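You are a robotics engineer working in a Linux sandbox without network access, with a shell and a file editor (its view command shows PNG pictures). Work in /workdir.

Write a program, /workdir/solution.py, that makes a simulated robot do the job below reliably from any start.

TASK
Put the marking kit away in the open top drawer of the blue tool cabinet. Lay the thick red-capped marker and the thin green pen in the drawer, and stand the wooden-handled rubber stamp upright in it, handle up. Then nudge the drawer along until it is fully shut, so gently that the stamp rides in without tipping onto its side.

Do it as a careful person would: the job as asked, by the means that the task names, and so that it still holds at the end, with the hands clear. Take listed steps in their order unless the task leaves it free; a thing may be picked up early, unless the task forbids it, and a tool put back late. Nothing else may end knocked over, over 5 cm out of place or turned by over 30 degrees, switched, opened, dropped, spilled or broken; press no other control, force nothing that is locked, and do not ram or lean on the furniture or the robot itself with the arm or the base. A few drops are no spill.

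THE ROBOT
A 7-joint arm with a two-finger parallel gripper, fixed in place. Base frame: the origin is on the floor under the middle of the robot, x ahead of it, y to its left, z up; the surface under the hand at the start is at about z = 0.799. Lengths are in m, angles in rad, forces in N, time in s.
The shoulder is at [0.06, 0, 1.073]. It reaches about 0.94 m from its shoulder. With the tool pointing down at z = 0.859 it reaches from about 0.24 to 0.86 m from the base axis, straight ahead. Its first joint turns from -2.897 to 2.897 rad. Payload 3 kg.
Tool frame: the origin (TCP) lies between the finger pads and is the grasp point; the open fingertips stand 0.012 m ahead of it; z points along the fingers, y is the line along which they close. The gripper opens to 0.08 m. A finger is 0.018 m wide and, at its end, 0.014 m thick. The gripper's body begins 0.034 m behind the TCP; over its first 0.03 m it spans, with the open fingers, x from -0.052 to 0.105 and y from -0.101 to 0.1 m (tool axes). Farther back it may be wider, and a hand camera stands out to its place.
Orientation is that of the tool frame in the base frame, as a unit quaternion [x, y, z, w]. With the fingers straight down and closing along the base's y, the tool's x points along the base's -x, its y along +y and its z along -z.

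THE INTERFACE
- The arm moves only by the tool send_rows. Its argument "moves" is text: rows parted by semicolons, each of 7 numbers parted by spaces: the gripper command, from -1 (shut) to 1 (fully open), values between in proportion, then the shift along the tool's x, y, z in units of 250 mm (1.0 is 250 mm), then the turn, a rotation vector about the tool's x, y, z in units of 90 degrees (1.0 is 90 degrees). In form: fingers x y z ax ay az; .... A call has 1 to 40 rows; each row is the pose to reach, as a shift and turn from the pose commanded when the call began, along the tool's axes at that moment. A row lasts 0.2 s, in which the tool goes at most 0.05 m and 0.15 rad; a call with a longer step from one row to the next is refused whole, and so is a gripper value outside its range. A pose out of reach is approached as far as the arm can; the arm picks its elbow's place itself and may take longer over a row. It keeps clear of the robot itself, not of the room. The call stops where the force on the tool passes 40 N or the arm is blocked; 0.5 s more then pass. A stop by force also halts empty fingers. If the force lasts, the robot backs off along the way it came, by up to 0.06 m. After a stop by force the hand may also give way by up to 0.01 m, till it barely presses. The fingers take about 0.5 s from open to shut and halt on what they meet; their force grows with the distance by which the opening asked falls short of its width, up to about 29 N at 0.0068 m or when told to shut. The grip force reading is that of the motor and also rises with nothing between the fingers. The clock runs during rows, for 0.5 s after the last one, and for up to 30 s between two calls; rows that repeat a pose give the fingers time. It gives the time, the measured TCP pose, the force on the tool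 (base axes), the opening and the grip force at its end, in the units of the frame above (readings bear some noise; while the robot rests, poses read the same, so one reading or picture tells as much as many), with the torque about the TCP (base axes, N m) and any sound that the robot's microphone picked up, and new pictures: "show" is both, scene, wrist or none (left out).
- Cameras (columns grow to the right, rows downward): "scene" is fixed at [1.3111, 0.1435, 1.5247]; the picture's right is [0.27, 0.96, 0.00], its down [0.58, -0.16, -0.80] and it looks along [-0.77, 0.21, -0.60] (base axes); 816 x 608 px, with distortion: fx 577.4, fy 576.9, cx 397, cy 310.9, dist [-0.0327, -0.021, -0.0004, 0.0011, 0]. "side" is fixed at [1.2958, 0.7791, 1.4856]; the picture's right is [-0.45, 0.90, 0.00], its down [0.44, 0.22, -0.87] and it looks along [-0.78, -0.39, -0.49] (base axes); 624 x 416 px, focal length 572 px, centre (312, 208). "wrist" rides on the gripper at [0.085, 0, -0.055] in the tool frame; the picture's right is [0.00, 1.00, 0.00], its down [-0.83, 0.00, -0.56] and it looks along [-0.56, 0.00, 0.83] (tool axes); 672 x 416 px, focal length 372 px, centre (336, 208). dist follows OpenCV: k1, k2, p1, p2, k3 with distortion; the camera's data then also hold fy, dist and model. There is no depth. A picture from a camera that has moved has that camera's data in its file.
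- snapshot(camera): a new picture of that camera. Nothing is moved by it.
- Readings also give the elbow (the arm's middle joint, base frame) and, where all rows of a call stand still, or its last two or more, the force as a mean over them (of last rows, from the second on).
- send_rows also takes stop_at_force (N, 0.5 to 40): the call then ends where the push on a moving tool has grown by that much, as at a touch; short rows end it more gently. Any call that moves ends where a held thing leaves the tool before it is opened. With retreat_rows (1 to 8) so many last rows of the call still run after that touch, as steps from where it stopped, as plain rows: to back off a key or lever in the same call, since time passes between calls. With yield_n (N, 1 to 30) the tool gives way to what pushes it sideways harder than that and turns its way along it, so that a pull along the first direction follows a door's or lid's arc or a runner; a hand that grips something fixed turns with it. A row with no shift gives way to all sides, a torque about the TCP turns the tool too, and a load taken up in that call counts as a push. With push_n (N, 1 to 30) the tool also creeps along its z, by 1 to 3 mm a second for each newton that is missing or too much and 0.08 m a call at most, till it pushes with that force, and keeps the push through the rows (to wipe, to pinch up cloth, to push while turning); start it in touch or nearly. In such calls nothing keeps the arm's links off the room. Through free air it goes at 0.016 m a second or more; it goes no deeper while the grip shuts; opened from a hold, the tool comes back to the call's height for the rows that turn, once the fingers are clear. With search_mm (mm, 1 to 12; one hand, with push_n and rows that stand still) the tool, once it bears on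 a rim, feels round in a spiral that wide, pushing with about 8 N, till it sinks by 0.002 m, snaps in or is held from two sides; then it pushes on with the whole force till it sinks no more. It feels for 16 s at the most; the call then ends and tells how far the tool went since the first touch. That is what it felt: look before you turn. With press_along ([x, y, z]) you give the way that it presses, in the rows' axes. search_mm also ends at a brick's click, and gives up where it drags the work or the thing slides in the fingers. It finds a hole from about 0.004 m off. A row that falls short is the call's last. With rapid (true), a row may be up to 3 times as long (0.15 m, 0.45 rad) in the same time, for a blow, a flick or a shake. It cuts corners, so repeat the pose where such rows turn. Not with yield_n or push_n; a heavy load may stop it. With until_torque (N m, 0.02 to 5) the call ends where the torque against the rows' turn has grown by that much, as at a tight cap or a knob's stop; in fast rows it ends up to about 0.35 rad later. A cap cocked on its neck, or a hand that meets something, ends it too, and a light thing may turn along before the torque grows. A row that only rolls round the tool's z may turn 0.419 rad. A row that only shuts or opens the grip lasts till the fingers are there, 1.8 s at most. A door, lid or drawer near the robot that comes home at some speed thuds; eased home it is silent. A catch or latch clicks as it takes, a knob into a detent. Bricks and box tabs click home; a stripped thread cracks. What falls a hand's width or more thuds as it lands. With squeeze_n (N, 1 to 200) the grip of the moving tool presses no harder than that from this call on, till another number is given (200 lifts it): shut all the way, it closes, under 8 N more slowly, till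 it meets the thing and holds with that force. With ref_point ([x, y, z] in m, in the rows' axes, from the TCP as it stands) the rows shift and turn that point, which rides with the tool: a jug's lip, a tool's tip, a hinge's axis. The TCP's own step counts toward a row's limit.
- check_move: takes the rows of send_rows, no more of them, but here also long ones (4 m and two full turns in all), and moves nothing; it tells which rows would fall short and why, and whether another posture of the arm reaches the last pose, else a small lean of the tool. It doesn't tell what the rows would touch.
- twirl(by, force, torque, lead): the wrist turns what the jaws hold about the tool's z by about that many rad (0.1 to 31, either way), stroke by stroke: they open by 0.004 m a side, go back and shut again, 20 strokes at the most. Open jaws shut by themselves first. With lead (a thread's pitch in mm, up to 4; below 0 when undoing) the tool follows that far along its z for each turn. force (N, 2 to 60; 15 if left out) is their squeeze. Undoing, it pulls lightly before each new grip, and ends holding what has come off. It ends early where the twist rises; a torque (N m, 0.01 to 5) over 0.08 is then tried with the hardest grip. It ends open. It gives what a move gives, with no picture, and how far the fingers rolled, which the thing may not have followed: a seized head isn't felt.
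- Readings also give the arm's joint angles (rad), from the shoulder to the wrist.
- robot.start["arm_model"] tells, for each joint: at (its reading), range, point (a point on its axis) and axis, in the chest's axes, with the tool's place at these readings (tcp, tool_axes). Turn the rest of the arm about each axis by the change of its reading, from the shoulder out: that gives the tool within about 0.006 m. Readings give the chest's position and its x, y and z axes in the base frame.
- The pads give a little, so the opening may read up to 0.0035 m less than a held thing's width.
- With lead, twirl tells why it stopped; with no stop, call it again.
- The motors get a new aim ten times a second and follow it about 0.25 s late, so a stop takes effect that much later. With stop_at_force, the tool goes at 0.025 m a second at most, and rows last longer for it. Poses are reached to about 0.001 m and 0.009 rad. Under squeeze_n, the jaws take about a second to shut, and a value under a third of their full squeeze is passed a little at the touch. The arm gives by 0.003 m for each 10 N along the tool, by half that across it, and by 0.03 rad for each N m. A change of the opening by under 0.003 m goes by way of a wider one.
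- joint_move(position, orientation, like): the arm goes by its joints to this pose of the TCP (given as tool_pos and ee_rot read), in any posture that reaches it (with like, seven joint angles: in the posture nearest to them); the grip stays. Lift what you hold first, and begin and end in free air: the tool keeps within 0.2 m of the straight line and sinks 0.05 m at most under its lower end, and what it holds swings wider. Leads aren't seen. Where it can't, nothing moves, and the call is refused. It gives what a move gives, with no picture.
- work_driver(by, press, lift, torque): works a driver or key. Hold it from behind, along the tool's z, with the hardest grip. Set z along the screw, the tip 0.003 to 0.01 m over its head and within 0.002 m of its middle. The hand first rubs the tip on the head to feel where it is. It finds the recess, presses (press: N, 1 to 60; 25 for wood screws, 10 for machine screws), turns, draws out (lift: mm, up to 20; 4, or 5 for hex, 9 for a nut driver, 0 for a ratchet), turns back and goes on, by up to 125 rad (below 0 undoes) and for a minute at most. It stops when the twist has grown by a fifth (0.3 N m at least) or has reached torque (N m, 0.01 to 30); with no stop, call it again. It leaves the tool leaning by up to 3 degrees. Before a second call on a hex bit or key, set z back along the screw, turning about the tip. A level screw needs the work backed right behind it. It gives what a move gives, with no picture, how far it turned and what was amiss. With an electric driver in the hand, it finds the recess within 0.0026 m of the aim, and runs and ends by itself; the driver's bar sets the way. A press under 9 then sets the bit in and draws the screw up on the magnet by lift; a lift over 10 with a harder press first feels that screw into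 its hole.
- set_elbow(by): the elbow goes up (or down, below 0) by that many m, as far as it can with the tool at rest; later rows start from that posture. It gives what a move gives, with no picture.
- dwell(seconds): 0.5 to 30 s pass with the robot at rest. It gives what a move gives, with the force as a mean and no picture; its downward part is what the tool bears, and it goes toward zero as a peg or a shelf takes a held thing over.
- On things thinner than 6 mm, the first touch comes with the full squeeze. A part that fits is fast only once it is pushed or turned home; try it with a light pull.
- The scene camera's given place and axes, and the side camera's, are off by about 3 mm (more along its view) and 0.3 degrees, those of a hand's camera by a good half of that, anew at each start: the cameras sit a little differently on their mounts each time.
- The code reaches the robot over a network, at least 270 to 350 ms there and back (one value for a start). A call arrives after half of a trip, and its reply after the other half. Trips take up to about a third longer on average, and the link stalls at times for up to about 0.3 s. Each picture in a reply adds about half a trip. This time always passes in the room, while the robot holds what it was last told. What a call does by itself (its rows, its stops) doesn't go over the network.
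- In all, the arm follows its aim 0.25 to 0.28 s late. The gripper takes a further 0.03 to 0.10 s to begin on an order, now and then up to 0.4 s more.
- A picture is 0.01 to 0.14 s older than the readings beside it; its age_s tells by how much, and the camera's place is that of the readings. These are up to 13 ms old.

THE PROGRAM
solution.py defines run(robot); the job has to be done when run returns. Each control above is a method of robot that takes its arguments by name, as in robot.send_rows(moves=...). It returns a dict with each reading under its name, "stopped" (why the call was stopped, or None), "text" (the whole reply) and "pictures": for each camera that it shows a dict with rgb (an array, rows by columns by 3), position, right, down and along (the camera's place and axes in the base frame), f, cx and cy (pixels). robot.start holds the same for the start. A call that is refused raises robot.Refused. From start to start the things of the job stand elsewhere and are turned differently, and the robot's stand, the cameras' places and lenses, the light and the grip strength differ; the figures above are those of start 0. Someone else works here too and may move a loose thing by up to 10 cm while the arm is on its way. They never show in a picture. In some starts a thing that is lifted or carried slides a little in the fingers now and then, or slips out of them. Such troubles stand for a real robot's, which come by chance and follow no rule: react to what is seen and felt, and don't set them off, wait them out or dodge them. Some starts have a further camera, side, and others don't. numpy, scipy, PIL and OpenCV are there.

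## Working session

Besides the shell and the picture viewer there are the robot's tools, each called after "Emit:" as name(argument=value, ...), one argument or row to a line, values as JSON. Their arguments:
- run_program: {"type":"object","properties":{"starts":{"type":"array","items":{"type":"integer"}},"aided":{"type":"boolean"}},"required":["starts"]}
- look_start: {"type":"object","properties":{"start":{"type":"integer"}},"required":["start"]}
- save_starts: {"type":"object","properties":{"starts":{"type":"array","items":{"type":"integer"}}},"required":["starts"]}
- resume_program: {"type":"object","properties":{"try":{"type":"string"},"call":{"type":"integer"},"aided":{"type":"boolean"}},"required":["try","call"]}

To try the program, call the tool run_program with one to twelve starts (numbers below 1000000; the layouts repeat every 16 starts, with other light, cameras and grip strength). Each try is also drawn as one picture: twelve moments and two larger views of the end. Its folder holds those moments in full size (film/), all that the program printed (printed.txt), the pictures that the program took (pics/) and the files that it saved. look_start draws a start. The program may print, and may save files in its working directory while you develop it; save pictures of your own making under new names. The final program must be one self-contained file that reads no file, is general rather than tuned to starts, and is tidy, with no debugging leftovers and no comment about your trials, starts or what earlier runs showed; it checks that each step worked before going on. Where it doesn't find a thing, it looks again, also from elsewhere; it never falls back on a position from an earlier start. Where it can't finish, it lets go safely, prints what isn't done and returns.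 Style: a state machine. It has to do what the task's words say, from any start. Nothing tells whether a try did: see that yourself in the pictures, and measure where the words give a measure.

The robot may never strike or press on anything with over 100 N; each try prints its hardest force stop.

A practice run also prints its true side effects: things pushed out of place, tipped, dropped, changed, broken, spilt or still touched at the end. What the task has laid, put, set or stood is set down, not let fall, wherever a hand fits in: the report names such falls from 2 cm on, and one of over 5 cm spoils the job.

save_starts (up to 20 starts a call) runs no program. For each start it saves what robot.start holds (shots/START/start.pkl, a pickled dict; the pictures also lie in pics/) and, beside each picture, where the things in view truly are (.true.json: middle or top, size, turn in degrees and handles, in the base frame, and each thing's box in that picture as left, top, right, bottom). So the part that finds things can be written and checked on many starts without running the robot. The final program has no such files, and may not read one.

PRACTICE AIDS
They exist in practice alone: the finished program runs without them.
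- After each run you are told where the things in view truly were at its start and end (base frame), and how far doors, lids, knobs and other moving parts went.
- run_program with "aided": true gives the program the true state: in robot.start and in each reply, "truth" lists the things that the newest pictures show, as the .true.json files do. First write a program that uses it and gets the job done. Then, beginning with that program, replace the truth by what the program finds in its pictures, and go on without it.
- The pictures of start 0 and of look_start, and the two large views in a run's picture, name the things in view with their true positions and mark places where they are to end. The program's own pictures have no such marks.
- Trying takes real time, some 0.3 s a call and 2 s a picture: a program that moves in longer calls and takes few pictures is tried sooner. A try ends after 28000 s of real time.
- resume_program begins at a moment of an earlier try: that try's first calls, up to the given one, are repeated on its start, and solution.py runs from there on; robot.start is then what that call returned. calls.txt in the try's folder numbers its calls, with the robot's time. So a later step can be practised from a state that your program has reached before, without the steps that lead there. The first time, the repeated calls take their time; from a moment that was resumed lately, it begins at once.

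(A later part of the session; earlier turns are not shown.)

```bash
cd /workdir && cat src/a_head.py src/b_vision.py
```

```text
"""Put the marking kit away in the tool cabinet's top drawer and ease the drawer shut.

The cabinet and the three things are found by fitting their shapes to the pictures.
Grips, resting places, viewpoints and routes are chosen among sampled candidates by
reach and clearance. A state machine (class Job) does the steps and checks each one.
Lengths are in m, angles in rad, forces in N; places are in the base frame unless noted.
"""
import collections
import copy
import enum
import functools
import itertools
from dataclasses import dataclass
from typing import NamedTuple

import cv2
import numpy as np
from scipy.spatial import KDTree
from scipy.spatial.transform import Rotation

UP = np.array([0.0, 0.0, 1.0])


# --------------------------------------------------------------------------- geometry

def unit(vectors):
    return vectors / (np.linalg.norm(vectors, axis=-1, keepdims=True) + 1e-12)


def dot(a, b):
    return (a * b).sum(-1)


def wrapped(angle):
    return (angle + np.pi) % (2 * np.pi) - np.pi


def turn(rotvec):
    return Rotation.from_rotvec(rotvec).as_matrix()


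def yawed(angle):
    return turn(np.multiply.outer(angle, UP))


def swing(start, end):
    """The smallest rotation that takes one direction to another."""
    normal = np.cross(start, end)
    return turn(unit(normal) * np.arctan2(np.linalg.norm(normal), start @ end))


def grid(*values):
    """All combinations of the given values, one per row."""
    return np.array(list(itertools.product(*values)), float)


class Frame(NamedTuple):
    place: np.ndarray
    axes: np.ndarray

    def outward(self, points):
        return np.asarray(points) @ self.axes.T + self.place

    def inward(self, points):
        return (np.asarray(points) - self.place) @ self.axes

    def carrying(self, inner):
        return Frame(self.outward(inner.place), self.axes @ inner.axes)

    def seen_from(self, outer):
        return Frame(outer.inward(self.place), outer.axes.T @ self.axes)


def corners(box):
    """A box is given by its spans: ((x0, x1), (y0, y1), (z0, z1))."""
    return grid(*box)


def solids(frame, boxes):
    """The corners of each box, a little enlarged, in the base frame."""
    return [frame.outward(corners([(min(span) - 0.002, max(span) + 0.002) for span in box])) for box in boxes]


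def skin(box, spacing):
    """Points all over the faces of a box."""
    points = grid(*(np.linspace(a, b, int(np.ceil(abs(b - a) / spacing)) + 1) for a, b in box))
    return points[np.isclose(points[:, :, None], box).any((1, 2))]


def box_distance(boxes, points):
    """Signed distance of points from the nearest of some boxes, all in one frame."""
    coordinates = np.ascontiguousarray(np.moveaxis(np.atleast_2d(points), -1, 0), np.float32)
    nearest = np.inf
    for box in boxes:
        x, y, z = (np.abs(values - float(a + b) / 2) - abs(float(b - a)) / 2 for values, (a, b) in zip(coordinates, box))
        outside = np.sqrt(np.maximum(x, 0) ** 2 + np.maximum(y, 0) ** 2 + np.maximum(z, 0) ** 2)
        nearest = np.minimum(nearest, outside + np.minimum(np.maximum(np.maximum(x, y), z), 0))
    return nearest


def climb(score, start, steps, halvings):
    """Pattern search for the parameters with the highest score."""
    best, top = np.array(start, float), score(np.array(start, float))
    moves = np.diag(steps)
    moves = [*moves, *(a + sign * b for a, b in itertools.combinations(moves, 2) for sign in (1, -1))]
    for level in range(halvings + 1):
        for _ in range(12):
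            before = top
            for move, sign in itertools.product(moves, (1, -1)):
                trial = best + sign * move / 2 ** level
                value = score(trial)
                if value > top:
                    best, top = trial, value
            if top == before:
                break
    return best, top


# --------------------------------------------------------------------------- pictures

def ramp(value, low, high):
    return np.clip((value - low) / (high - low), 0, 1).astype(np.float32)


def colour_classes(rgb):
    """How much each pixel belongs to each colour, from 0 to 1, after a white balance."""
    image = cv2.GaussianBlur(rgb.astype(np.float32), (0, 0), 0.6)
    few = image[::4, ::4].reshape(-1, 3)
    grey = few[(np.ptp(few, axis=1) < 0.27 * few.max(1)) & (few.max(1) > 15)]
    if len(grey) > 50:
        cast = grey[grey.sum(1) <= np.percentile(grey.sum(1), 40)].mean(0)
        image *= cast.mean() / cast
    red, green, blue = cv2.split(image)
    value = np.maximum(np.maximum(red, green), blue)
    lowest = np.minimum(np.minimum(red, green), blue)
    warmth = (red - blue) / (red + 10)
    hue = (green - blue) / np.maximum(red - blue, 1)
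    blueness = ramp((blue - red) / (blue + 12), 0.10, 0.24)
    wood = ramp(warmth, 0.18, 0.30) * ramp(hue, 0.22, 0.32) * ramp(hue, 0.80, 0.68)
    white = ramp(lowest, 80, 125) * ramp((value - lowest) / (value + 10), 0.28, 0.18)
    narrow, broad = (cv2.morphologyEx(lowest, cv2.MORPH_TOPHAT, np.ones((size, size))) for size in (41, 121))
    return {
        "blue": blueness,
        "dark": ramp(value, 110, 75) * (1 - blueness),
        "red": ramp((red - green) / (red + 10), 0.22, 0.38) * ramp(hue, 0.30, 0.20),
        "wood": wood,
        "label": np.maximum(wood, ramp(lowest, 45, 80) * (1 - blueness)),
        "metal": ramp(narrow, 14, 40) * ramp((value - lowest) / (value + 10), 0.40, 0.25),
        "green": ramp((green - np.maximum(red, blue)) / (green + 10), 0.05, 0.15),
        "white": white,
        "barrel": white * ramp(broad, 25, 55),
    }


class View:
    """One picture with its camera, and which of its pixels count."""

    def __init__(self, picture):
        axes = np.column_stack([picture[name] for name in ("right", "down", "along")])
        self.camera = Frame(np.array(picture["position"], float), axes)
        self.focal = np.array([picture["f"], picture.get("fy", picture["f"])])
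        self.centre = np.array([picture["cx"], picture["cy"]])
        self.lens = np.array(picture.get("dist", np.zeros(5)), float)
        self.size = np.array(picture["rgb"].shape[1::-1])
        self.clear = np.ones(picture["rgb"].shape[:2], np.float32)
        self.colour = colour_classes(picture["rgb"])

    def limited_to(self, mask):
        view = copy.copy(self)
        view.clear = self.clear * mask
        view.colour = {name: share * mask for name, share in self.colour.items()}
        return view

    def without(self, solids):
        """The picture less what some convex solids hide."""
        mask = np.ones_like(self.clear)
        for pixels, depth in map(self.project, solids):
            if depth.min() > 0.01:
                cv2.fillConvexPoly(mask, cv2.convexHull(pixels.astype(np.int32)), 0)
        return self.limited_to(mask)

    def project(self, points):
        local = self.camera.inward(points)
        depth = local[..., 2]
        x, y = np.moveaxis(local[..., :2] / np.maximum(depth, 1e-3)[..., None], -1, 0)
        if self.lens.any():
            k1, k2, p1, p2, k3 = self.lens
            r2 = np.minimum(x * x + y * y, 1.2)
            gain = 1 + r2 * (k1 + r2 * (k2 + r2 * k3))
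            x, y = (x * gain + 2 * p1 * x * y + p2 * (r2 + 2 * x * x),
                    y * gain + 2 * p2 * x * y + p1 * (r2 + 2 * y * y))
        return np.clip(np.stack([x, y], -1) * self.focal + self.centre, -2e4, 2e4), depth

    def meet(self, pixels, height):
        """Where the rays of pixels meet a level plane."""
        flat = cv2.undistortPoints(((pixels - self.centre) / self.focal).reshape(-1, 1, 2), np.eye(3), self.lens)
        rays = np.insert(flat.reshape(pixels.shape), 2, 1.0, axis=-1) @ self.camera.axes.T
        return self.camera.place + rays * (height - self.camera.place[2]) / np.minimum(rays[..., 2:], -1e-3)

    def sample(self, image, points):
        """Values of an image at a list or a table of points; 0 outside the picture."""
        pixels, depth = self.project(points)
        pixels[depth < 0.01] = -10
        table = pixels.astype(np.float32).reshape(len(pixels), -1, 2)
        return cv2.remap(image, table, None, cv2.INTER_LINEAR).reshape(depth.shape)


# --------------------------------------------------------------------------- the cabinet
# Its frame: the origin is on the floor under the middle of its front, x to the right, y to the back.

HALF_WIDTH, DEPTH, TOP_Z = 0.34, 0.46, 0.96
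RIM_WIDTH, RIM_Z, LINTEL_Z = 0.008, 0.97, 0.934
DRAWER_HALF_WIDTH, DRAWER_LENGTH, DRAWER_Z, DRAWER_SIDE_Z, DRAWER_TRAVEL = 0.30, 0.42, 0.799, 0.90, 0.375
PANEL_THICKNESS, PANEL_Z = 0.02, 0.932
HANDLE_DEPTH, HANDLE_Z, HANDLE_LIP_Z = 0.035, 0.929, 0.914


class Cabinet:
    """Where the cabinet stands and how far its top drawer is open."""

    SIDES = (((0, -1), 0.0, (-0.32, 0.32)), ((0, 1), DEPTH, (-0.32, 0.32)),
             ((-1, 0), HALF_WIDTH, (0.02, 0.44)), ((1, 0), HALF_WIDTH, (0.02, 0.44)))

    def __init__(self, x, y, yaw):
        self.stand = np.array([x, y, yaw])
        self.opening = None
        self.marks = np.zeros((0, 6))
        self.cloth = np.zeros((0, 3))

    @property
    def frame(self):
        return Frame(np.array([*self.stand[:2], 0.0]), yawed(self.stand[2]))

    @classmethod
    def find(cls, views):
        """Search for a dark top in a blue rim with a dark drawer before it. None if there is none."""
        cell, reach, half = 0.01, 1.9, 56
        ticks = np.arange(-reach, reach, cell / 2) + cell / 4
        plane = np.stack([*np.meshgrid(ticks, ticks), np.full((len(ticks),) * 2, RIM_Z - 0.004)], -1)
        blue, dark = (cv2.resize(sum(view.sample(view.colour[name] - 0.3 * view.clear, plane) for view in views),
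                                 None, fx=0.5, fy=0.5, interpolation=cv2.INTER_AREA) for name in ("blue", "dark"))
        offsets = np.arange(-half, half + 1) * cell
        patch = np.stack([*np.meshgrid(offsets, offsets), np.zeros((len(offsets),) * 2)], -1)
        guesses = []
        for yaw in np.radians(np.arange(0, 360, 2.5)):
            x, y, _ = np.moveaxis(patch @ yawed(yaw), -1, 0)
            outside = np.maximum(np.abs(x) - HALF_WIDTH, np.abs(y) - DEPTH / 2)
            rim = np.abs(outside + RIM_WIDTH / 2) < 0.007
            mat = (outside < -0.025) & (outside > -0.06)
            drawer = (np.abs(x) < 0.15) & (np.abs(y + DEPTH / 2 + 0.13) < 0.07)
            behind = (np.abs(x) < 0.15) & (np.abs(y - DEPTH / 2 - 0.13) < 0.07)
            rim, mat, drawer, behind = (np.float32(part / part.sum()) for part in (rim, mat, drawer, behind))
            match = (cv2.matchTemplate(blue, rim - mat, cv2.TM_CCORR)
                     + cv2.matchTemplate(dark, 0.6 * mat + 0.3 * (drawer - behind), cv2.TM_CCORR))
            _, value, _, where = cv2.minMaxLoc(match)
            middle = (np.array(where) + half + 0.5) * cell - reach
            guesses.append((value, *(middle - yawed(yaw)[:2, 1] * DEPTH / 2), yaw))
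        cabinet = cls(*max(guesses)[1:])
        for span in (0.04, 0.03):
            cabinet.marks = np.zeros((0, 6))
            for view in views:
                cabinet.add_marks(view, span)
            cabinet.settle()
        sides_seen = np.unique(cabinet.marks[cabinet.fitting(), 2:4], axis=0, return_counts=True)[1]
        return cabinet if (sides_seen >= 8).sum() >= 3 else None

    def add_marks(self, view, span=0.035):
        """Note points on the edges of the blue rim: x, y, the side's normal, its offset, the error."""
        frame, step, width = self.frame, 0.0005, 8
        eye = frame.inward(view.camera.place)
        shifts = np.arange(-span, span, step)
        for normal, outer, extent in self.SIDES:
            normal = np.array([*normal, 0.0])
            line = np.outer(np.arange(*extent, 0.02), np.abs(np.cross(normal, UP)))
            from_within = eye @ normal < outer - RIM_WIDTH
            edges = [(outer - RIM_WIDTH, TOP_Z if from_within else RIM_Z, 1)]
            if from_within:
                edges.append((outer, RIM_Z, -1))
            for offset, height, sign in edges:
                points = frame.outward(line[:, None] + np.outer(offset + shifts, normal) + height * UP)
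                total = np.cumsum(view.sample(view.colour["blue"], points), axis=1)
                rise = sign * (total[:, 2 * width:] - 2 * total[:, width:-width] + total[:, :-2 * width]) / width
                good = (rise.max(1) > 0.45) & (view.sample(view.clear, points).min(1) > 0.99)
                found = points[np.arange(len(line)), rise.argmax(1) + width][good]
                error = 0.0015 + 0.013 * np.linalg.norm(found - view.camera.place, axis=1) ** 2
                side = np.tile([*normal[:2], offset], (len(found), 1))
                self.marks = np.vstack([self.marks, np.column_stack([found[:, :2], side, error])])

    def misfits(self):
        local = (self.marks[:, :2] - self.stand[:2]) @ self.frame.axes[:2, :2]
        return local, dot(local, self.marks[:, 2:4]) - self.marks[:, 4]

    def fitting(self):
        return np.abs(self.misfits()[1]) < self.marks[:, 5]

    def settle(self):
        """Robust least squares over all marks so far."""
        normal, error = self.marks[:, 2:4], self.marks[:, 5]
        for strictness in (0, 0, 0.5, 1, 1, 2, 2, 2):
            local, misfit = self.misfits()
            slope = np.column_stack([normal, local[:, 0] * normal[:, 1] - local[:, 1] * normal[:, 0]])
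            weight = 1 / (error ** 2 + (strictness * misfit) ** 2)
            change = np.linalg.solve((slope.T * weight) @ slope + 100 * np.eye(3), (slope.T * weight) @ misfit)
            self.stand += [*(self.frame.axes[:2, :2] @ change[:2]), change[2]]

    def add_cloth(self, view):
        """Note the points of the top that the blue cloth covers."""
        points = self.frame.outward(grid(np.arange(-0.31, 0.31, 0.005), np.arange(0.03, DEPTH - 0.03, 0.005), [TOP_Z]))
        unseen = self.cloth[view.sample(view.clear, self.cloth) < 0.99] if len(self.cloth) else self.cloth
        self.cloth = np.vstack([unseen, points[view.sample(view.colour["blue"], points) > 0.8]])

    def drawer_opening(self, view):
        """How far the drawer is out, by the line where its bright handle meets blue. None if unseen."""
        step = 0.001
        ys = np.arange(-DRAWER_TRAVEL - 0.06, 0.04, step)
        xs = np.arange(-0.26, 0.261, 0.02)
        points = self.frame.outward(grid(xs, ys, [HANDLE_Z + 0.001]).reshape(len(xs), len(ys), 3))
        blue, bright = (np.cumsum(view.sample(view.colour[name], points), axis=1) for name in ("blue", "white"))
        at = np.arange(25, len(ys) - 8)
        edge = (blue[:, at + 7] - 2 * blue[:, at] + blue[:, at - 7]) / 7
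        handle = (bright[:, at - 3] - bright[:, at - 25]) / 22
        evidence = (np.maximum(edge, 0) * handle).sum(0)
        return -ys[at[evidence.argmax()]] if evidence.max() > 2.5 else None

    def surfaces(self):
        """The level areas where a thing may lie, as flat boxes in the cabinet's frame."""
        return {"top": ((-HALF_WIDTH, HALF_WIDTH), (0, DEPTH), (TOP_Z, TOP_Z)),
                "drawer": ((-DRAWER_HALF_WIDTH, DRAWER_HALF_WIDTH),
                           (PANEL_THICKNESS - self.opening, DRAWER_LENGTH - self.opening), (DRAWER_Z, DRAWER_Z))}

    def in_sight(self, eyes, points):
        """Whether the walls round the drawer leave the lines from the eyes to the points free."""
        eyes, points = self.frame.inward(eyes), self.frame.inward(points)

        def crossing(height):
            share = np.maximum(height - points[..., 2], 0) / np.maximum(eyes[..., 2] - points[..., 2], 1e-3)
            return points + share[..., None] * (eyes - points)

        return (points[..., 2] > PANEL_Z) | ((crossing(RIM_Z)[..., 1] < 0) & (crossing(LINTEL_Z)[..., 1] < 0)
                                             & (crossing(PANEL_Z)[..., 1] > PANEL_THICKNESS - self.opening)
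                                             & (np.abs(crossing(DRAWER_SIDE_Z)[..., 0]) < DRAWER_HALF_WIDTH))

    def surface_views(self, view):
        """For each surface, the picture without what stands between it and the camera."""
        pixels = np.stack(np.meshgrid(*(np.arange(1.5, size, 4) for size in view.size)), -1)
        low, high = np.transpose(self.surfaces()["drawer"])
        inside = np.clip(self.frame.inward(view.meet(pixels, DRAWER_Z + 0.01)), low + 0.01, high + [-0.01, 0, 0.01])
        free = self.in_sight(view.camera.place, self.frame.outward(inside)).astype(np.float32)
        return {"top": view, "drawer": view.limited_to(cv2.resize(free, tuple(view.size), interpolation=cv2.INTER_NEAREST))}


# --------------------------------------------------------------------------- the things

def turned_part(axis, *profile):
    """Vertices of a convex body of revolution about the x (0) or z (2) axis, from (position, radius) pairs."""
    angles = np.linspace(0, 2 * np.pi, 12, endpoint=False)
    points = np.array([[at, r * np.cos(a), r * np.sin(a)] for at, r in profile for a in angles])
    return np.roll(points, axis, axis=1)


class Hold(NamedTuple):
    point: tuple
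    along: tuple        # the fingers close across this direction
    width: float
    aligns: bool = True     # whether the closing fingers turn a thing that lies askew into line with them


class Rest(NamedTuple):
    """A way of resting on a level surface."""
    axes: np.ndarray
    height: float       # of the origin
    holds: tuple        # where the thing can then be gripped; a fallen one is stood up by the first


@dataclass(frozen=True, eq=False)
class Shape:
    name: str
    parts: tuple        # (colour, vertices of a convex part); the first has the colour that is searched for
    boxes: tuple        # what has to be kept clear of
    anchor: tuple       # the middle of what has the first colour
    rests: tuple        # the first is the wanted one
    stands: bool = False

    def skin(self):
        return np.vstack([skin(box, 0.012) for box in self.boxes])


def rod_rests(height, width, places):
    return (Rest(np.eye(3), height, tuple(Hold((x, 0, 0), (1, 0, 0), width) for x in places)),)


MARKER = Shape(
    "marker",
    parts=(("red", turned_part(0, (0.021, 0.009), (0.064, 0.009), (0.0675, 0.007))),
           ("barrel", turned_part(0, (-0.061, 0.0085), (0.019, 0.0085))),
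           ("red", turned_part(0, (-0.0675, 0.0075), (-0.062, 0.008)))),
    boxes=(((-0.0675, 0.0675), (-0.009, 0.009), (-0.009, 0.009)),),
    anchor=(0.044, 0, 0),
    rests=rod_rests(0.009, 0.017, (0.003, -0.01, -0.022, -0.034, -0.046, 0.033, 0.045)))
PEN = Shape(
    "pen",
    parts=(("green", turned_part(0, (-0.063, 0.0048), (0.021, 0.0048))),
           ("metal", turned_part(0, (0.054, 0.0038), (0.069, 0.001))),
           ("metal", turned_part(0, (-0.071, 0.002), (-0.065, 0.002)))),
    boxes=(((-0.071, 0.071), (-0.005, 0.005), (-0.005, 0.005)),),
    anchor=(-0.021, 0, 0),
    rests=rod_rests(0.005, 0.01, (0, 0.01, 0.022, 0.034, 0.042, -0.012, -0.024, -0.036, -0.048)))
KNOB, STEM = Hold((0, 0, 0), (0, 0, 1), 0.026, aligns=False), Hold((0, 0, -0.025), (0, 0, 1), 0.016)
STAMP = Shape(
    "stamp",
    parts=(("wood", corners(((-0.0305, 0.0305), (-0.0148, 0.0148), (-0.06, -0.0464)))),
           ("wood", turned_part(2, (-0.0464, 0.008), (-0.016, 0.007))),
           ("wood", turned_part(2, (-0.016, 0.007), (0, 0.013), (0.005, 0.013), (0.016, 0.009))),
           ("red", corners(((-0.0286, 0.0286), (-0.0125, 0.0125), (-0.064, -0.0603)))),
           *(("label", corners(((-0.023, 0.023), (side, side), (-0.058, -0.0484)))) for side in (0.0149, -0.0149))),
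    boxes=(((-0.031, 0.031), (-0.015, 0.015), (-0.064, -0.046)), ((-0.009, 0.009), (-0.009, 0.009), (-0.046, -0.012)),
           ((-0.013, 0.013), (-0.013, 0.013), (-0.012, 0.015))),
    anchor=(0, 0, -0.033),
    rests=(Rest(np.eye(3), 0.064, (KNOB._replace(along=(1, 0, 0)),)),
           Rest(turn(np.radians([93, 0, 0])), 0.0135, (KNOB, STEM, Hold((0, 0, -0.054), (0, 0, 1), 0.061),
                                                       *(Hold((x, 0, -0.055), (1, 0, 0), 0.018) for x in (0.023, -0.023)))),
           Rest(turn(np.radians([0, 113, 0])), 0.0135, (KNOB, STEM, Hold((-0.016, 0, -0.054), (0, 0, 1), 0.03)))),
    stands=True)
KIT = (MARKER, PEN, STAMP)
NEAR = 0.7      # a sighting from farther away is only a hint


class Sighting(NamedTuple):
    frame: Frame
    surface: str
    rest: int
    distance: float     # of the camera that saw it


def apart(shape, first, second):
    """How far two sightings of a thing differ."""
    return np.linalg.norm(first.frame.outward(shape.anchor) - second.frame.outward(shape.anchor))


class Match(NamedTuple):
    score: float        # grows with every pixel that has the expected colour
    quality: float      # the share of the visible pixels that have it
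    visible: float      # the share of the thing that is in view


def match(view, shape, frame):
    """Draw the shape at that pose and compare it with the picture."""
    points = frame.outward(np.vstack([points for _, points in shape.parts]))
    pixels, depth = view.project(points)
    low = np.maximum(np.floor(pixels.min(0)), -view.size // 2).astype(int)
    high = np.minimum(np.ceil(pixels.max(0)) + 1, 3 * view.size // 2).astype(int)
    first, last = np.maximum(low, 0), np.minimum(high, view.size)
    if depth.min() < 0.005 or (last <= first).any():
        return Match(0.0, 0.0, 0.0)
    ends = np.cumsum([len(points) for _, points in shape.parts])[:-1]
    outlines = [cv2.convexHull(part) for part in np.split(np.round((pixels - low) * 16).astype(np.int32), ends)]
    drawing = np.zeros((high - low)[::-1], np.uint8)
    for index in np.argsort([-np.linalg.norm(part.mean(0) - view.camera.place) for part in np.split(points, ends)]):
        cv2.fillConvexPoly(drawing, outlines[index], int(index) + 1, shift=4)
    window = np.s_[first[1]:last[1], first[0]:last[0]]
    labels = drawing[first[1] - low[1]:last[1] - low[1], first[0] - low[0]:last[0] - low[0]]
    hits = sum(view.colour[colour][window][labels == index + 1].sum() for index, (colour, _) in enumerate(shape.parts))
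    area = view.clear[window][labels > 0].sum()
    return Match(hits - 0.4 * area, hits / (area + 1), area / (np.count_nonzero(drawing) + 1))


def fit_resting(view, shape, rest, anchor_place, headings):
    """Fit place and heading of a thing that rests in a known way, from a guess for its anchor."""
    tipped = shape.rests[rest].axes

    def posed(heading, along=0.0, across=0.0):
        level = yawed(heading)
        return Frame(anchor_place + level @ ([along, across, 0] - tipped @ shape.anchor), level @ tipped)

    def score(guess):
        return match(view, shape, posed(*guess)).score

    best = (headings[0], 0, 0)
    for halvings in (1, 3):
        heading, *shift = best
        starts = [(other, *(yawed(heading - other)[:2, :2] @ shift)) for other in (heading, *headings)]
        best, _ = climb(score, max(starts, key=score), (0.12, 0.008, 0.004), halvings)
    return posed(*best)


class Fit(NamedTuple):
    score: float
    quality: float
    seen: Sighting


def fresh_fits(view, shape, cabinet, surface):
    """Fit the thing to every patch of its colour on that surface."""
    area = cabinet.surfaces()[surface]

    def is_on_surface(point):
        return box_distance([area], [*cabinet.frame.inward(point)[:2], area[2][0]])[0] < 0.01

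    mask = (view.colour[shape.parts[0][0]] > 0.5).astype(np.uint8)
    if not mask.any():
        return
    behind = view.meet(np.argwhere(mask)[:, ::-1], area[2][0])
    mask[mask > 0] = box_distance([area], cabinet.frame.inward(behind)) < 0.002
    count, labels, stats, middles = cv2.connectedComponentsWithStats(cv2.morphologyEx(mask, cv2.MORPH_CLOSE, np.ones((7, 7))))
    cut_off = set(labels[cv2.erode(view.clear, np.ones((7, 7)), borderValue=0) == 0])
    blobs = [index for index in range(1, count) if stats[index, cv2.CC_STAT_AREA] >= 12]
    half_turn = np.radians(np.arange(0, 180, 10))
    for blob, (rest, (tipped, height, _)) in itertools.product(blobs, enumerate(shape.rests)):
        anchor = view.meet(middles[blob], area[2][0] + height + (tipped @ shape.anchor)[2])
        distance = np.linalg.norm(anchor - view.camera.place)
        size = stats[blob, cv2.CC_STAT_AREA] * (distance / view.focal[0]) ** 2
        # A part of the upright stamp can look like a fallen one, so that takes a whole and good view.
        fallen = rest > 0
        if size < 1.2e-4 or not is_on_surface(anchor) or (fallen and blob in cut_off):
            continue
        for headings in (half_turn, half_turn + np.pi)[:1 if shape.stands and not fallen else 2]:
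            frame = fit_resting(view, shape, rest, anchor, headings)
            found = match(view, shape, frame)
            doubtful = fallen or found.visible < 0.9 or (shape.stands and distance < NEAR)
            if (found.quality > (0.77 if doubtful else 0.6) and found.visible > (0.95 if fallen else 0.55)
                    and is_on_surface(frame.place)):
                yield Fit(found.score * (0.95 if fallen else 1.0), found.quality, Sighting(frame, surface, rest, distance))


def follow_up_fits(view, shape, known):
    """Fit the thing where it was, if it shows there. A partial view only confirms the old sighting."""
    level = known.frame.axes @ shape.rests[known.rest].axes.T
    anchor = known.frame.outward(shape.anchor)
    frame = fit_resting(view, shape, known.rest, anchor, [np.arctan2(level[1, 0], level[0, 0])])
    found = match(view, shape, frame)
    seen = known._replace(frame=frame, distance=np.linalg.norm(anchor - view.camera.place))
    if found.quality > 0.7 and found.visible > 0.3 and apart(shape, seen, known) < 0.012:
        whole = found.visible > 0.85
        yield Fit(found.score * (1.04 if whole else 1.15), found.quality, seen if whole else known)


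def is_gone(views, shape, known):
    """Whether the picture shows the thing's old place, and that it isn't there."""
    found = match(views[known.surface], shape, known.frame)
    return found.visible > 0.5 and found.quality < 0.3


def find_thing(views, shape, cabinet, known=None):
    """The best sighting of a thing in a picture, given as the views of the surfaces. None if it isn't seen well."""
    fits = [fit for surface, view in views.items() for fit in fresh_fits(view, shape, cabinet, surface)]
    if known:
        if not is_gone(views, shape, known):
            fits = [fit for fit in fits if fit.quality > 0.82]
        fits += follow_up_fits(views[known.surface], shape, known)
    return max(fits, key=lambda fit: fit.score).seen if fits else None


def find_things(view, cabinet, known):
    """Yields each thing, its sighting or None, and the views it was looked for in.

    The stamp comes first and is then left out, as its red sole could pass for the marker's cap."""
    views = cabinet.surface_views(view)
    for shape in (STAMP, MARKER, PEN):
        seen = find_thing(views, shape, cabinet, known.get(shape))
        yield shape, seen, views
        if seen and shape is STAMP:
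            views = {surface: part.without(solids(seen.frame, shape.boxes)) for surface, part in views.items()}


def fit_held(view, shape, tool, expected):
    """How the stamp hangs between the fingers, in the tool frame. None unless it is clearly not as expected."""
    def posed(pitch, roll, spin, x, z):
        return Frame(expected.place + [x, 0, z], turn([roll, pitch, 0]) @ expected.axes @ yawed(spin))

    def score(guess):
        return match(view, shape, tool.carrying(posed(*guess))).score

    fits = [climb(score, (pitch, 0, 0, 0, 0), (0.08, 0.06, 0.15, 0.004, 0.003), 2) for pitch in (0, -0.4, 0.4)]
    frame = posed(*max(fits, key=lambda fit: fit[1])[0])
    found, before = (match(view, shape, tool.carrying(pose)) for pose in (frame, expected))
    return frame if found.quality > max(0.78, before.quality + 0.08) and found.visible > 0.3 else None
```

```bash
cd /workdir && cat src/c_plan.py
```

```text
# --------------------------------------------------------------------------- the arm's shape and reach
# A stance is a pose of the tool as six numbers: x, y, z, its heading about the vertical,
# and its roll and pitch away from pointing down. Headings are not wrapped, so that going
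# evenly from one stance to another turns the last joint the way round that it can go.

DOWN = np.diag([-1.0, 1.0, -1.0])
SHOULDER = np.array([0.06, 0.0, 1.073])
UPPER_ARM, FOREARM, FOREARM_BEND, WRIST_OFFSET, HAND_LENGTH = 0.3266, 0.3928, 0.2116, 0.088, 0.207
EASY_REACH, FULL_REACH = 0.685, 0.713
LAST_JOINT_MIDDLE, LAST_JOINT_SWING = -0.785, 2.86
FULL_OPENING = 0.08
WRIST_CAMERA = Frame(np.array([0.085, 0.0, -0.055]), turn([0, -0.596, 0]) @ yawed(np.pi / 2))
HAND_BOXES = (((-0.026, 0.026), (-0.102, 0.102), (-0.055, -0.034)), ((-0.033, 0.033), (-0.104, 0.104), (-0.12, -0.055)),
              ((-0.053, -0.03), (-0.018, 0.018), (-0.088, -0.048)), ((0.07, 0.112), (-0.02, 0.02), (-0.09, -0.05)),
              ((0.033, 0.07), (-0.008, 0.008), (-0.105, -0.07)))
HAND_POINTS = np.vstack([skin(box, 0.021) for box in HAND_BOXES])
FLANGE_BALLS = np.array([[0, 0, -0.15], [0, 0, -0.2], [0, 0, -0.25], [-0.03, -0.03, -0.15]])


def finger_boxes(opening):
    half = opening / 2
    return [((-depth, depth), (side * (half + inner), side * (half + outer)), height)
            for side in (1, -1)
            for depth, inner, outer, height in ((0.009, 0, 0.014, (-0.01, 0.012)), (0.011, 0.008, 0.026, (-0.036, -0.012)))]


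@functools.lru_cache(maxsize=None)
def finger_points(opening):
    return np.vstack([skin(box, 0.01) for box in finger_boxes(opening)])


def axes_of(stances):
    lean = np.concatenate([stances[..., 4:6], np.zeros_like(stances[..., :1])], -1)
    return yawed(stances[..., 3]) @ DOWN @ turn(lean)


def frame_of(stance):
    return Frame(stance[:3], axes_of(stance))


def placed(points, stances):
    """Points of the tool frame, in the base frame for each of the stances."""
    return points @ axes_of(stances).transpose(0, 2, 1) + stances[:, None, :3]


class Posture(NamedTuple):
    elbow: np.ndarray
    wrist: np.ndarray
    wrist_axis: np.ndarray
    stretch: np.ndarray
    twist: np.ndarray
    bend: np.ndarray
    last_joint: np.ndarray


def posture(places, axes):
    """How the arm holds the tool with its elbow up."""
    x, y, z = np.moveaxis(axes, -1, 0)
    flange = places - HAND_LENGTH * z
    forearm = unit(flange - SHOULDER)
    for _ in range(5):
        offset = unit(forearm - dot(forearm, z)[..., None] * z)
        wrist = flange - WRIST_OFFSET * offset
        stretch = np.linalg.norm(wrist - SHOULDER, axis=-1)
        ahead = unit(wrist - SHOULDER)
        above = unit(UP - ahead[..., 2:] * ahead)
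        rise, dip = (np.arccos(np.clip((a * a + stretch ** 2 - b * b) / (2 * a * stretch), -1, 1))[..., None]
                     for a, b in ((UPPER_ARM, FOREARM), (FOREARM, UPPER_ARM)))
        forearm = np.cos(dip + FOREARM_BEND) * ahead - np.sin(dip + FOREARM_BEND) * above
    elbow = SHOULDER + UPPER_ARM * (np.cos(rise) * ahead + np.sin(rise) * above)
    wrist_axis = np.cross(z, offset)
    twist, bend = (np.arccos(np.clip(cosine, -1, 1)) for cosine in (dot(wrist_axis, np.cross(ahead, above)), dot(forearm, z)))
    last_joint = LAST_JOINT_MIDDLE + wrapped(np.arctan2(dot(offset, y), -dot(offset, x)) - LAST_JOINT_MIDDLE)
    return Posture(elbow, wrist, wrist_axis, stretch, twist, bend, last_joint)


def stances_of(places, axes, last_joint=None):
    """The stances for poses of the tool."""
    level_z = axes[..., 2, :]
    lean = np.stack([level_z[..., 1], -level_z[..., 0], np.zeros(level_z.shape[:-1])], -1)
    lean = -unit(lean) * np.arccos(np.clip(-level_z[..., 2:], -1, 1))
    level = axes @ turn(-lean)
    heading = np.arctan2(-level[..., 1, 0], -level[..., 0, 0])
    if last_joint is None:
        last_joint = posture(places, axes).last_joint
    expected = np.arctan2(places[..., 1], places[..., 0] - SHOULDER[0]) - last_joint
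    return np.concatenate([places, (expected + wrapped(heading - expected))[..., None], lean[..., :2]], -1)


def strain(stances):
    """0 for an easy posture, rising to 1 at the arm's limits."""
    arm = posture(stances[:, :3], axes_of(stances))
    return np.maximum.reduce([
        np.zeros(len(stances)),
        (arm.stretch - EASY_REACH) / (FULL_REACH - EASY_REACH),
        (0.29 - np.linalg.norm((arm.wrist - SHOULDER)[:, :2], axis=1)) / 0.10,
        (0.35 - np.linalg.norm((stances[:, :3] - SHOULDER)[:, :2], axis=1)) / 0.09,
        (arm.twist - 1.0) / 0.7,
        (0.6 - arm.bend) / 0.35,
        (arm.bend - 2.2) / 0.3,
        (np.abs(arm.last_joint - LAST_JOINT_MIDDLE) - (LAST_JOINT_SWING - 0.55)) / 0.4])


def within_reach(stances, stretch=FULL_REACH - 0.0005):
    """Draw stances that lie too far out toward the shoulder."""
    stances = np.array(stances, float)
    for _ in range(2):
        arm = posture(stances[..., :3], axes_of(stances))
        stances[..., :2] -= unit((arm.wrist - SHOULDER)[..., :2]) * np.maximum(arm.stretch - stretch, 0)[..., None]
    return stances


def backed(stances, distance):
    """The stances moved back along the fingers."""
    return stances - distance * np.concatenate([axes_of(stances)[..., 2], np.zeros_like(stances[..., :3])], -1)


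def lifted(stance, height):
    return within_reach(stance + [0, 0, height, 0, 0, 0])


def overhead(stance, height):
    """The stance straight above, as far as the reach allows, and leaning no more than is easy."""
    return within_reach([*stance[:2], height, stance[3], *np.clip(stance[4:], -1, 1)], FULL_REACH - 0.005)


def between(start, goal, shares):
    return within_reach(start + np.outer(shares, goal - start))


def limbs(stances):
    """Balls round the wrist and the forearm: middles for each stance, and radii."""
    arm = posture(stances[:, :3], axes_of(stances))
    wrist = arm.wrist[:, None] + arm.wrist_axis[:, None] * np.array([-0.055, 0, 0.055])[:, None]
    forearm = arm.wrist[:, None] + (arm.elbow - arm.wrist)[:, None] * np.array([0.25, 0.5, 0.75, 1])[:, None]
    return np.concatenate([placed(FLANGE_BALLS, stances), wrist, forearm], 1), np.repeat([0.052, 0.062, 0.08], [4, 3, 4])


# --------------------------------------------------------------------------- planning

AMPLE = 0.02        # more room than this is no better
HOVER = 0.09        # how far before a grip the hand stops to look
TIP_GAP = 0.001     # left between fingertips and a surface
KNOB_DEPTH = 0.003  # how far past the middle of the stamp's knob the TCP goes


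class Held(NamedTuple):
    shape: Shape
    frame: Frame        # in the tool frame
    width: float        # between the fingers

    @property
    def points(self):
        return self.frame.outward(self.shape.skin)

    @property
    def release_opening(self):
        return min(self.width + (0.03 if self.shape.stands else 0.018), FULL_OPENING)


class Room:
    """What the arm has to keep clear of."""

    def __init__(self, cabinet, things, opening=None):
        self.cabinet, self.things = cabinet, things
        self.inward = np.append(cabinet.frame.axes[:, 1], np.zeros(3))      # moves a stance the way the drawer shuts
        out = cabinet.opening if opening is None else opening
        across, inner = (-HALF_WIDTH, HALF_WIDTH), DRAWER_HALF_WIDTH
        self.floors = [(across, (0, DEPTH), (LINTEL_Z, TOP_Z)), ((-inner, inner), (-out, DEPTH), (0.7, DRAWER_Z))]
        self.walls = [
            (across, (0, RIM_WIDTH), (LINTEL_Z, RIM_Z)), (across, (DEPTH - RIM_WIDTH, DEPTH), (LINTEL_Z, RIM_Z)),
            (across, (0, DEPTH), (LINTEL_Z, LINTEL_Z)), (across, (DRAWER_LENGTH - out, DEPTH), (0, LINTEL_Z)),
            ((-inner - 0.02, inner + 0.02), (-out - HANDLE_DEPTH, -out + PANEL_THICKNESS), (0.7, PANEL_Z)),
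            ((-2, 2), (DEPTH + 0.01, 1), (0, 3)), ((-2, -HALF_WIDTH - 0.34), (0, 1), (0, 3))]
        for side in (1, -1):
            self.walls += [((side * (HALF_WIDTH - RIM_WIDTH), side * HALF_WIDTH), (0, DEPTH), (LINTEL_Z, RIM_Z)),
                           ((side * inner, side * HALF_WIDTH), (0, DEPTH), (0, LINTEL_Z)),
                           ((side * inner, side * (inner + 0.02)), (-out, 0), (0.7, DRAWER_SIDE_Z))]
        # Glassware hardly shows in pictures, so the part of the top that is beyond the kit is shunned.
        kit = [cabinet.frame.inward(seen.frame.place)[0] for seen in things.values() if seen.surface == "top"]
        self.walls.append(((max([0.0, *kit]) + 0.125, HALF_WIDTH + 0.1), (0.02, DEPTH), (TOP_Z, TOP_Z + 0.17)))

    def without(self, *shapes):
        room = copy.copy(self)
        room.things = {shape: seen for shape, seen in self.things.items() if shape not in shapes}
        return room

    def including(self, shape, seen):
        room = self.without(shape)
        room.things[shape] = seen
        return room

    def from_things(self, points):
        gaps = [box_distance(shape.boxes, seen.frame.inward(points)) - 0.001 - 0.007 * seen.distance
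                for shape, seen in self.things.items()]
        return np.min([np.ones(points.shape[:-1]), *gaps], 0)

    def distance(self, points):
        """From the nearest wall or thing."""
        return np.minimum(box_distance(self.walls, self.cabinet.frame.inward(points)) - 0.002, self.from_things(points))

    def height(self, points):
        """From the nearest surface that things lie on."""
        return box_distance(self.floors, self.cabinet.frame.inward(points))

    def from_cloth(self, points):
        return KDTree(self.cabinet.cloth).query(points, distance_upper_bound=0.05)[0]

    def spare(self, stances, opening, held=None, landing=True):
        """The room left at each stance, AMPLE at most. For a landing, fingertips and load may go down to a surface."""
        tips = finger_points(opening) if held is None else np.vstack([finger_points(opening), held.points])
        tips = placed(tips, stances)
        height = self.height(tips).min(1)
        if landing:
            height = np.where(height > -0.003, AMPLE, height)
        balls, radii = limbs(stances)
        body = np.concatenate([placed(HAND_POINTS, stances), balls], 1)
        radii = np.concatenate([np.full(len(HAND_POINTS), 0.003), radii])
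        gaps = np.minimum(self.distance(body), self.height(body)) - radii
        return np.minimum.reduce([height, self.distance(tips).min(1), gaps.min(1), np.full(len(stances), AMPLE)])

    def leg_spare(self, start, goal, opening, held, landing):
        count = int(max(np.linalg.norm((goal - start)[:3]) / 0.015, np.linalg.norm((goal - start)[3:]) / 0.12)) + 2
        stances = between(start, goal, np.linspace(0, 1, count))
        if strain(stances).max() > max(1.0, strain(stances[:1])[0]) + 0.05:
            return -1.0
        return self.spare(stances, opening, held, landing).min()

    def route(self, start, goal, opening, held=None):
        """Stances that lead up, across and down to the goal. None if there is no way.

        A load is carried as low as is safe; the empty hand passes over whatever may stand on the top."""
        heights = [1.065, 1.1, 1.13, 1.17, 1.22]
        if held is not None or np.linalg.norm((goal - start)[:2]) < 0.03:
            low = (0.85, 0.87, 0.9, 0.93, 0.965, 1.0, 1.015, 1.03, 1.045)
            heights = [0.0, *(height for height in (*low, *heights) if height > max(start[2], goal[2]) - 0.005)]
        least = min(0.0, self.spare(start[None], opening, held)[0]) - 0.002
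        best, most = None, least
        for height in heights:
            corner = [stance if stance[2] > height - 0.005 else overhead(stance, height) for stance in (start, goal)]
            upright = min(self.leg_spare(start, corner[0], opening, held, True),
                          self.leg_spare(corner[1], goal, opening, held, True))
            if upright < least:
                continue
            spare = self.leg_spare(*corner, opening, held, False)
            if spare > most + 0.002:
                best, most = [*corner, goal], spare
            if spare > AMPLE - 0.003:
                break
        return best


def crowding(spare):
    return np.where(spare > 0, 1.5 * (1 - spare / AMPLE) ** 2, np.inf)


def effort(stances):
    value = strain(stances)
    return np.where(value <= 1, value ** 2, np.inf)


def cheapest(costs, surcharge, most, batch=80):
    """Indices in the order of cost plus surcharge; the surcharge is worked out only as far as needed."""
    order = np.argsort(costs)[:np.isfinite(costs).sum()]
    totals = np.full(len(costs), np.inf)
    for first in range(0, len(order), batch):
        chosen = order[first:first + batch]
        totals[chosen] = costs[chosen] + surcharge(chosen)
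        bound = costs[order[first + batch]] if first + batch < len(order) else np.inf
        while totals.min() < bound:
            index = totals.argmin()
            totals[index] = np.inf
            yield index
            most -= 1
            if most == 0:
                return


def travel(stances, start):
    return 0.3 * np.linalg.norm(stances[:, :3] - start[:3], axis=1) + 0.08 * np.linalg.norm(stances[:, 3:] - start[3:], axis=1)


def likeness(stances, shunned, radius):
    """How much each stance is like some that are to be shunned."""
    return sum(np.maximum(1 - np.abs(wrapped(stances[:, 3] - stance[3])), 0)
               * (np.linalg.norm(stances[:, :3] - stance[:3], axis=1) < radius) for stance in shunned)


class Destination(NamedTuple):
    surface: str
    rest: int
    spots: np.ndarray   # x, y and the turn away from the drawer's travel, in the cabinet's frame
    costs: np.ndarray


def spots_on(cabinet, surface, margin):
    (left, right), (front, back), _ = cabinet.surfaces()[surface]
    back = back if surface == "top" else 0.0
    return grid(np.arange(left + 0.06, right - 0.05, 0.03), np.arange(front + margin, back - 0.06, 0.03),
                np.radians(np.arange(0, 360, 15)))


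def in_drawer(room, shape):
    """The stamp goes in the middle, the rods beside it. Lengthwise to the travel, none rolls or tips easily."""
    spots = spots_on(room.cabinet, "drawer", 0.08)
    x, y, skew = spots.T
    aside = 4 * np.abs(x) if shape.stands else 8 * np.maximum(0.15 - np.abs(x), 0)
    middle = (PANEL_THICKNESS - room.cabinet.opening) / 2
    return Destination("drawer", 0, spots, aside + 2 * np.abs(y - middle) + 0.6 * np.abs(np.sin(skew)))


def on_top(room, shape):
    """Out of the way of the other things."""
    spots = spots_on(room.cabinet, "top", 0.05)
    free = room.without(shape).from_things(room.cabinet.frame.outward(spots * [1, 1, 0] + TOP_Z * UP))
    return Destination("top", 0, spots, 30 * np.maximum(0.16 - free, 0) + 3 * np.abs(spots[:, 1] - DEPTH / 3))


def for_standing_up(room, shape, start):
    """Places in the drawer from which the fallen stamp, lying as it does, could be stood up."""
    cabinet, rest = room.cabinet, room.things[shape].rest
    tipped, height, _ = shape.rests[rest]
    places = grid([0, -0.08, 0.08], [(PANEL_THICKNESS - cabinet.opening) / 2], np.radians([0, 180, 45, 135, 225, 315]))

    def is_handy(spot):
        frame = Frame(np.array([*spot[:2], DRAWER_Z + height]), yawed(np.pi / 2 + spot[2]) @ tipped)
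        then = room.including(shape, Sighting(cabinet.frame.carrying(frame), "drawer", rest, 1.5))
        return any(plan_grip(then, shape, start, destination(then, shape)) for destination in (in_drawer, on_top))

    spots = np.reshape(list(itertools.islice(filter(is_handy, places), 4)), (-1, 3))
    return Destination("drawer", rest, spots, 0.3 * np.arange(len(spots)))


class Grip(NamedTuple):
    stance: np.ndarray
    opening: float
    held: Held
    on_surface: bool    # whether the fingertips go right down, as for a thin thing


def grip_options(shape, rest, wanted_rest):
    """Rows of: which hold, the heading away from its direction, roll, pitch, skew, and the play of each finger."""
    if shape.stands and rest == 0:
        return grid([0], np.radians(np.arange(0, 360, 10)), [0], np.radians(np.arange(-50, 61, 5)), [0], [0.02, 0.012])
    if rest != wanted_rest:
        return grid([0], [0, np.pi], [0], np.radians(np.arange(-60, 61, 5)), [0, -0.25, 0.25, -0.5, 0.5], [0.014, 0.007])
    holds = shape.rests[rest].holds
    roll = 7 * holds[0].width
    return grid(range(len(holds)), [0, np.pi], [0, -roll, roll], np.radians(np.linspace(-25, 50, 10)),
                [0, -0.3, 0.3, -0.55, 0.55, -0.8, 0.8], [0.011, 0.006])


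def grips(room, shape, start, wanted_rest, shunned):
    """Ways to grip a thing, the best first."""
    seen = room.things[shape]
    floor = room.cabinet.surfaces()[seen.surface][2][0]
    which, heading, roll, pitch, skew, play = grip_options(shape, seen.rest, wanted_rest).T
    point, along, width, aligns = (np.array(values)[which.astype(int)] for values in zip(*shape.rests[seen.rest].holds))
    along = along @ seen.frame.axes.T
    opening = np.minimum(2 * play + (width + 0.018 * np.abs(np.sin(skew))) / np.cos(skew), FULL_OPENING)
    spots = seen.frame.outward(point)
    axes = axes_of(np.column_stack([spots, np.arctan2(along[:, 1], along[:, 0]) + heading + skew, roll, pitch]))
    tip = np.column_stack([np.full(len(axes), 0.009), opening / 2 + 0.014, np.full(len(axes), 0.012)])
    room_below = (spots[:, 2] - floor - TIP_GAP - dot(np.abs(axes[:, 2]), tip)) / -axes[:, 2, 2]
    stances = stances_of(spots + np.minimum(room_below, KNOB_DEPTH)[:, None] * axes[..., 2], axes)

    up_later = seen.frame.axes @ shape.rests[wanted_rest].axes[2]
    lean_now, lean_later = (np.arccos(np.clip(-axes[..., 2] @ up, -1, 1)) for up in (UP, up_later))
    costs = (8 * np.linalg.norm(point, axis=1) + 0.6 * (lean_now ** 2 + lean_later ** 2) + 0.6 * (roll != 0)
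             + 2 * np.abs(skew) + 0.3 * (play < play.max()) + 0.15 * np.abs(np.sin(heading))
             + 0.7 * np.minimum(pitch, 0) ** 2 + effort(stances) + travel(stances, start) + likeness(stances, shunned, 0.015))
    costs[lean_later > 1.6] = np.inf
    others, own, swivel = room.without(shape), seen.frame.outward(shape.skin), skew * aligns

    def surcharge(chosen):
        local = (own - stances[chosen, None, :3]) @ axes[chosen]
        spare, cloth, astride = np.empty((3, len(chosen)))
        for gap in np.unique(opening[chosen]):
            same = opening[chosen] == gap
            group = stances[chosen[same]]
            spare[same] = np.minimum(others.spare(group, gap), others.spare(backed(group, 0.02), gap))
            cloth[same] = room.from_cloth(placed(finger_points(gap), group)).min(1)
            astride[same] = box_distance(finger_boxes(gap), local[same]).min(1)
        palm = box_distance(HAND_BOXES, local).min(1)
        swung = (own - spots[chosen, None]) @ yawed(-swivel[chosen]) + spots[chosen, None]
        blocked = (astride < 0.002) | ((swivel[chosen] != 0) & (others.distance(swung).min(1) < 0.002))
        return crowding(np.minimum(spare, 2 * palm - 0.006)) + np.where(blocked, np.inf, 3 * (cloth < 0.007))

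    for index in cheapest(costs, surcharge, 25):
        gripped = Frame(spots[index], yawed(swivel[index])).carrying(Frame(seen.frame.place - spots[index], seen.frame.axes))
        held = Held(shape, gripped.seen_from(frame_of(stances[index])), width[index])
        yield Grip(stances[index], opening[index], held, shape is PEN)


def levelled(tool_axes, held, rest):
    """The tool's axes, turned as little as brings the held thing into that way of resting."""
    return swing(tool_axes @ held.frame.axes @ held.shape.rests[rest].axes[2], UP) @ tool_axes


def landing_height(axes, held, floor, rest):
    """The TCP's height at which the held thing or a fingertip touches the floor."""
    resting = floor + held.shape.rests[rest].height - axes[..., 2, :] @ held.frame.place
    tips = (axes[..., 2, :] @ finger_points(held.release_opening).T).min(-1)
    return np.maximum(resting, floor - tips)


def landings(room, held, start, destination):
    """Stances that set the held thing down, well apart from other things; the best first."""
    cabinet, (surface, rest, spots, costs) = room.cabinet, destination
    if not len(spots):
        return
    floor = cabinet.surfaces()[surface][2][0]
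    tool_axes = levelled(axes_of(start), held, rest)
    length = tool_axes @ held.frame.axes @ held.shape.rests[rest].axes[0]
    axes = yawed(cabinet.stand[2] + np.pi / 2 + spots[:, 2] - np.arctan2(length[1], length[0])) @ tool_axes
    places = cabinet.frame.outward(spots) - axes @ held.frame.place
    places[:, 2] = landing_height(axes, held, floor, rest)
    stances = stances_of(places, axes)
    if placed(HAND_POINTS, stances[:1])[..., 2].min() < floor:
        return

    def surcharge(chosen):
        load = placed(held.points, stances[chosen])
        clear = np.minimum(room.distance(load), room.from_cloth(load)).min(1)
        spare = np.minimum(*(room.spare(backed(stances[chosen], by), held.release_opening) for by in (0.0, 0.05)))
        return 2 * crowding(np.minimum(spare, (clear - 0.015) / 2.5))

    for index in cheapest(costs + effort(stances) + 2 * travel(stances, start), surcharge, 12):
        yield stances[index]


def drawn_out(room, held, start):
    """Where a load from the back of the drawer is first pulled to, clear of the top's front edge."""
    depth = room.cabinet.frame.inward(start[:3])[1] + 0.11
    goal = within_reach(start - depth * room.inward)
    needed = depth > 0 and start[2] < DRAWER_SIDE_Z
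    return goal if needed and room.leg_spare(start, goal, held.width, held, True) > 0 else start


def carry_route(room, held, start, destination):
    """The way to just above the best landing that can be reached. None if there is none."""
    start = drawn_out(room, held, start)
    for landing in landings(room, held, start, destination):
        route = room.route(start, lifted(landing, 0.02), held.width, held)
        if route:
            return [start, *route]
    return None


def plan_grip(room, shape, start, destination, shunned=()):
    """The best grip that can be reached and from which the thing can be taken to the destination, or None."""
    for grip in grips(room, shape, start, destination.rest, shunned):
        if (room.route(start, backed(grip.stance, HOVER), FULL_OPENING)
                and carry_route(room.without(shape), grip.held, lifted(grip.stance, 0.025), destination)):
            return grip
    return None


def viewpoints(room, points, start, shunned=()):
    """Stances from which the wrist camera shows the points, the best first; away from the shunned ones."""
    distance, heading, pitch = grid([0.24, 0.3, 0.36, 0.42, 0.5], np.radians(np.arange(0, 360, 15)),
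                                    np.radians([-10, 0, 12, 24, 36])).T
    axes = axes_of(np.column_stack([np.zeros((len(pitch), 3)), heading, np.zeros(len(pitch)), pitch]))
    aim = unit(WRIST_CAMERA.axes @ [0, -0.12, 1])
    places = points.mean(0) - distance[:, None] * (axes @ aim) - axes @ WRIST_CAMERA.place
    stances = within_reach(stances_of(places, axes), EASY_REACH)
    local = WRIST_CAMERA.inward((points - stances[:, None, :3]) @ axes)
    u, v = np.moveaxis(local[..., :2] / np.maximum(local[..., 2:], 1e-3), -1, 0)
    eyes = placed(WRIST_CAMERA.place[None], stances)
    shown = (np.abs(u) < 0.87) & (v > -0.53) & (v < np.where(np.abs(u) < 0.33, 0.53, 0.25)) & room.cabinet.in_sight(eyes, points)
    sight = unit(eyes[:, 0] - points.mean(0))
    costs = (4 * (1 - shown.mean(1)) + 1.5 * distance + 1.5 * (1 - sight[:, 2])
             + effort(stances) + travel(stances, start) + likeness(stances, shunned, 0.2))
    for index in cheapest(costs, lambda chosen: 3 * crowding(room.spare(stances[chosen], FULL_OPENING, landing=False)), 12):
        yield stances[index]


def nudges(room, start):
    """Stances in which the shut fingertips just touch the handle's lip, the best first."""
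    cabinet = room.cabinet
    x, lean, heading = grid(np.arange(-0.15, 0.151, 0.05), [0.3, 0.42, 0.55], [np.pi / 2, -np.pi / 2]).T
    axes = turn(np.outer(lean, [1, 0, 0])) @ yawed(heading) @ DOWN
    tips = corners(((-0.009, 0.009), (0, 0), (0.012, 0.012))) @ axes.transpose(0, 2, 1)
    leading = tips[np.arange(len(x)), tips[..., 1].argmax(1)]
    lip = np.column_stack([x, np.full(len(x), -cabinet.opening - HANDLE_DEPTH), np.full(len(x), HANDLE_LIP_Z)])
    stances = stances_of(cabinet.frame.outward(lip - leading), cabinet.frame.axes @ axes)
    shut = Room(cabinet, {}, opening=0.0)
    costs = (3 * np.abs(x) + np.abs(lean - 0.42) + travel(stances, start)
             + np.max([effort(stances + run * room.inward) for run in np.linspace(-0.04, cabinet.opening + 0.02, 12)], 0)
             + crowding(shut.spare(stances + (cabinet.opening - 0.025) * room.inward, 0.0)))
    return [stances[index] for index in np.argsort(costs) if np.isfinite(costs[index])]
```

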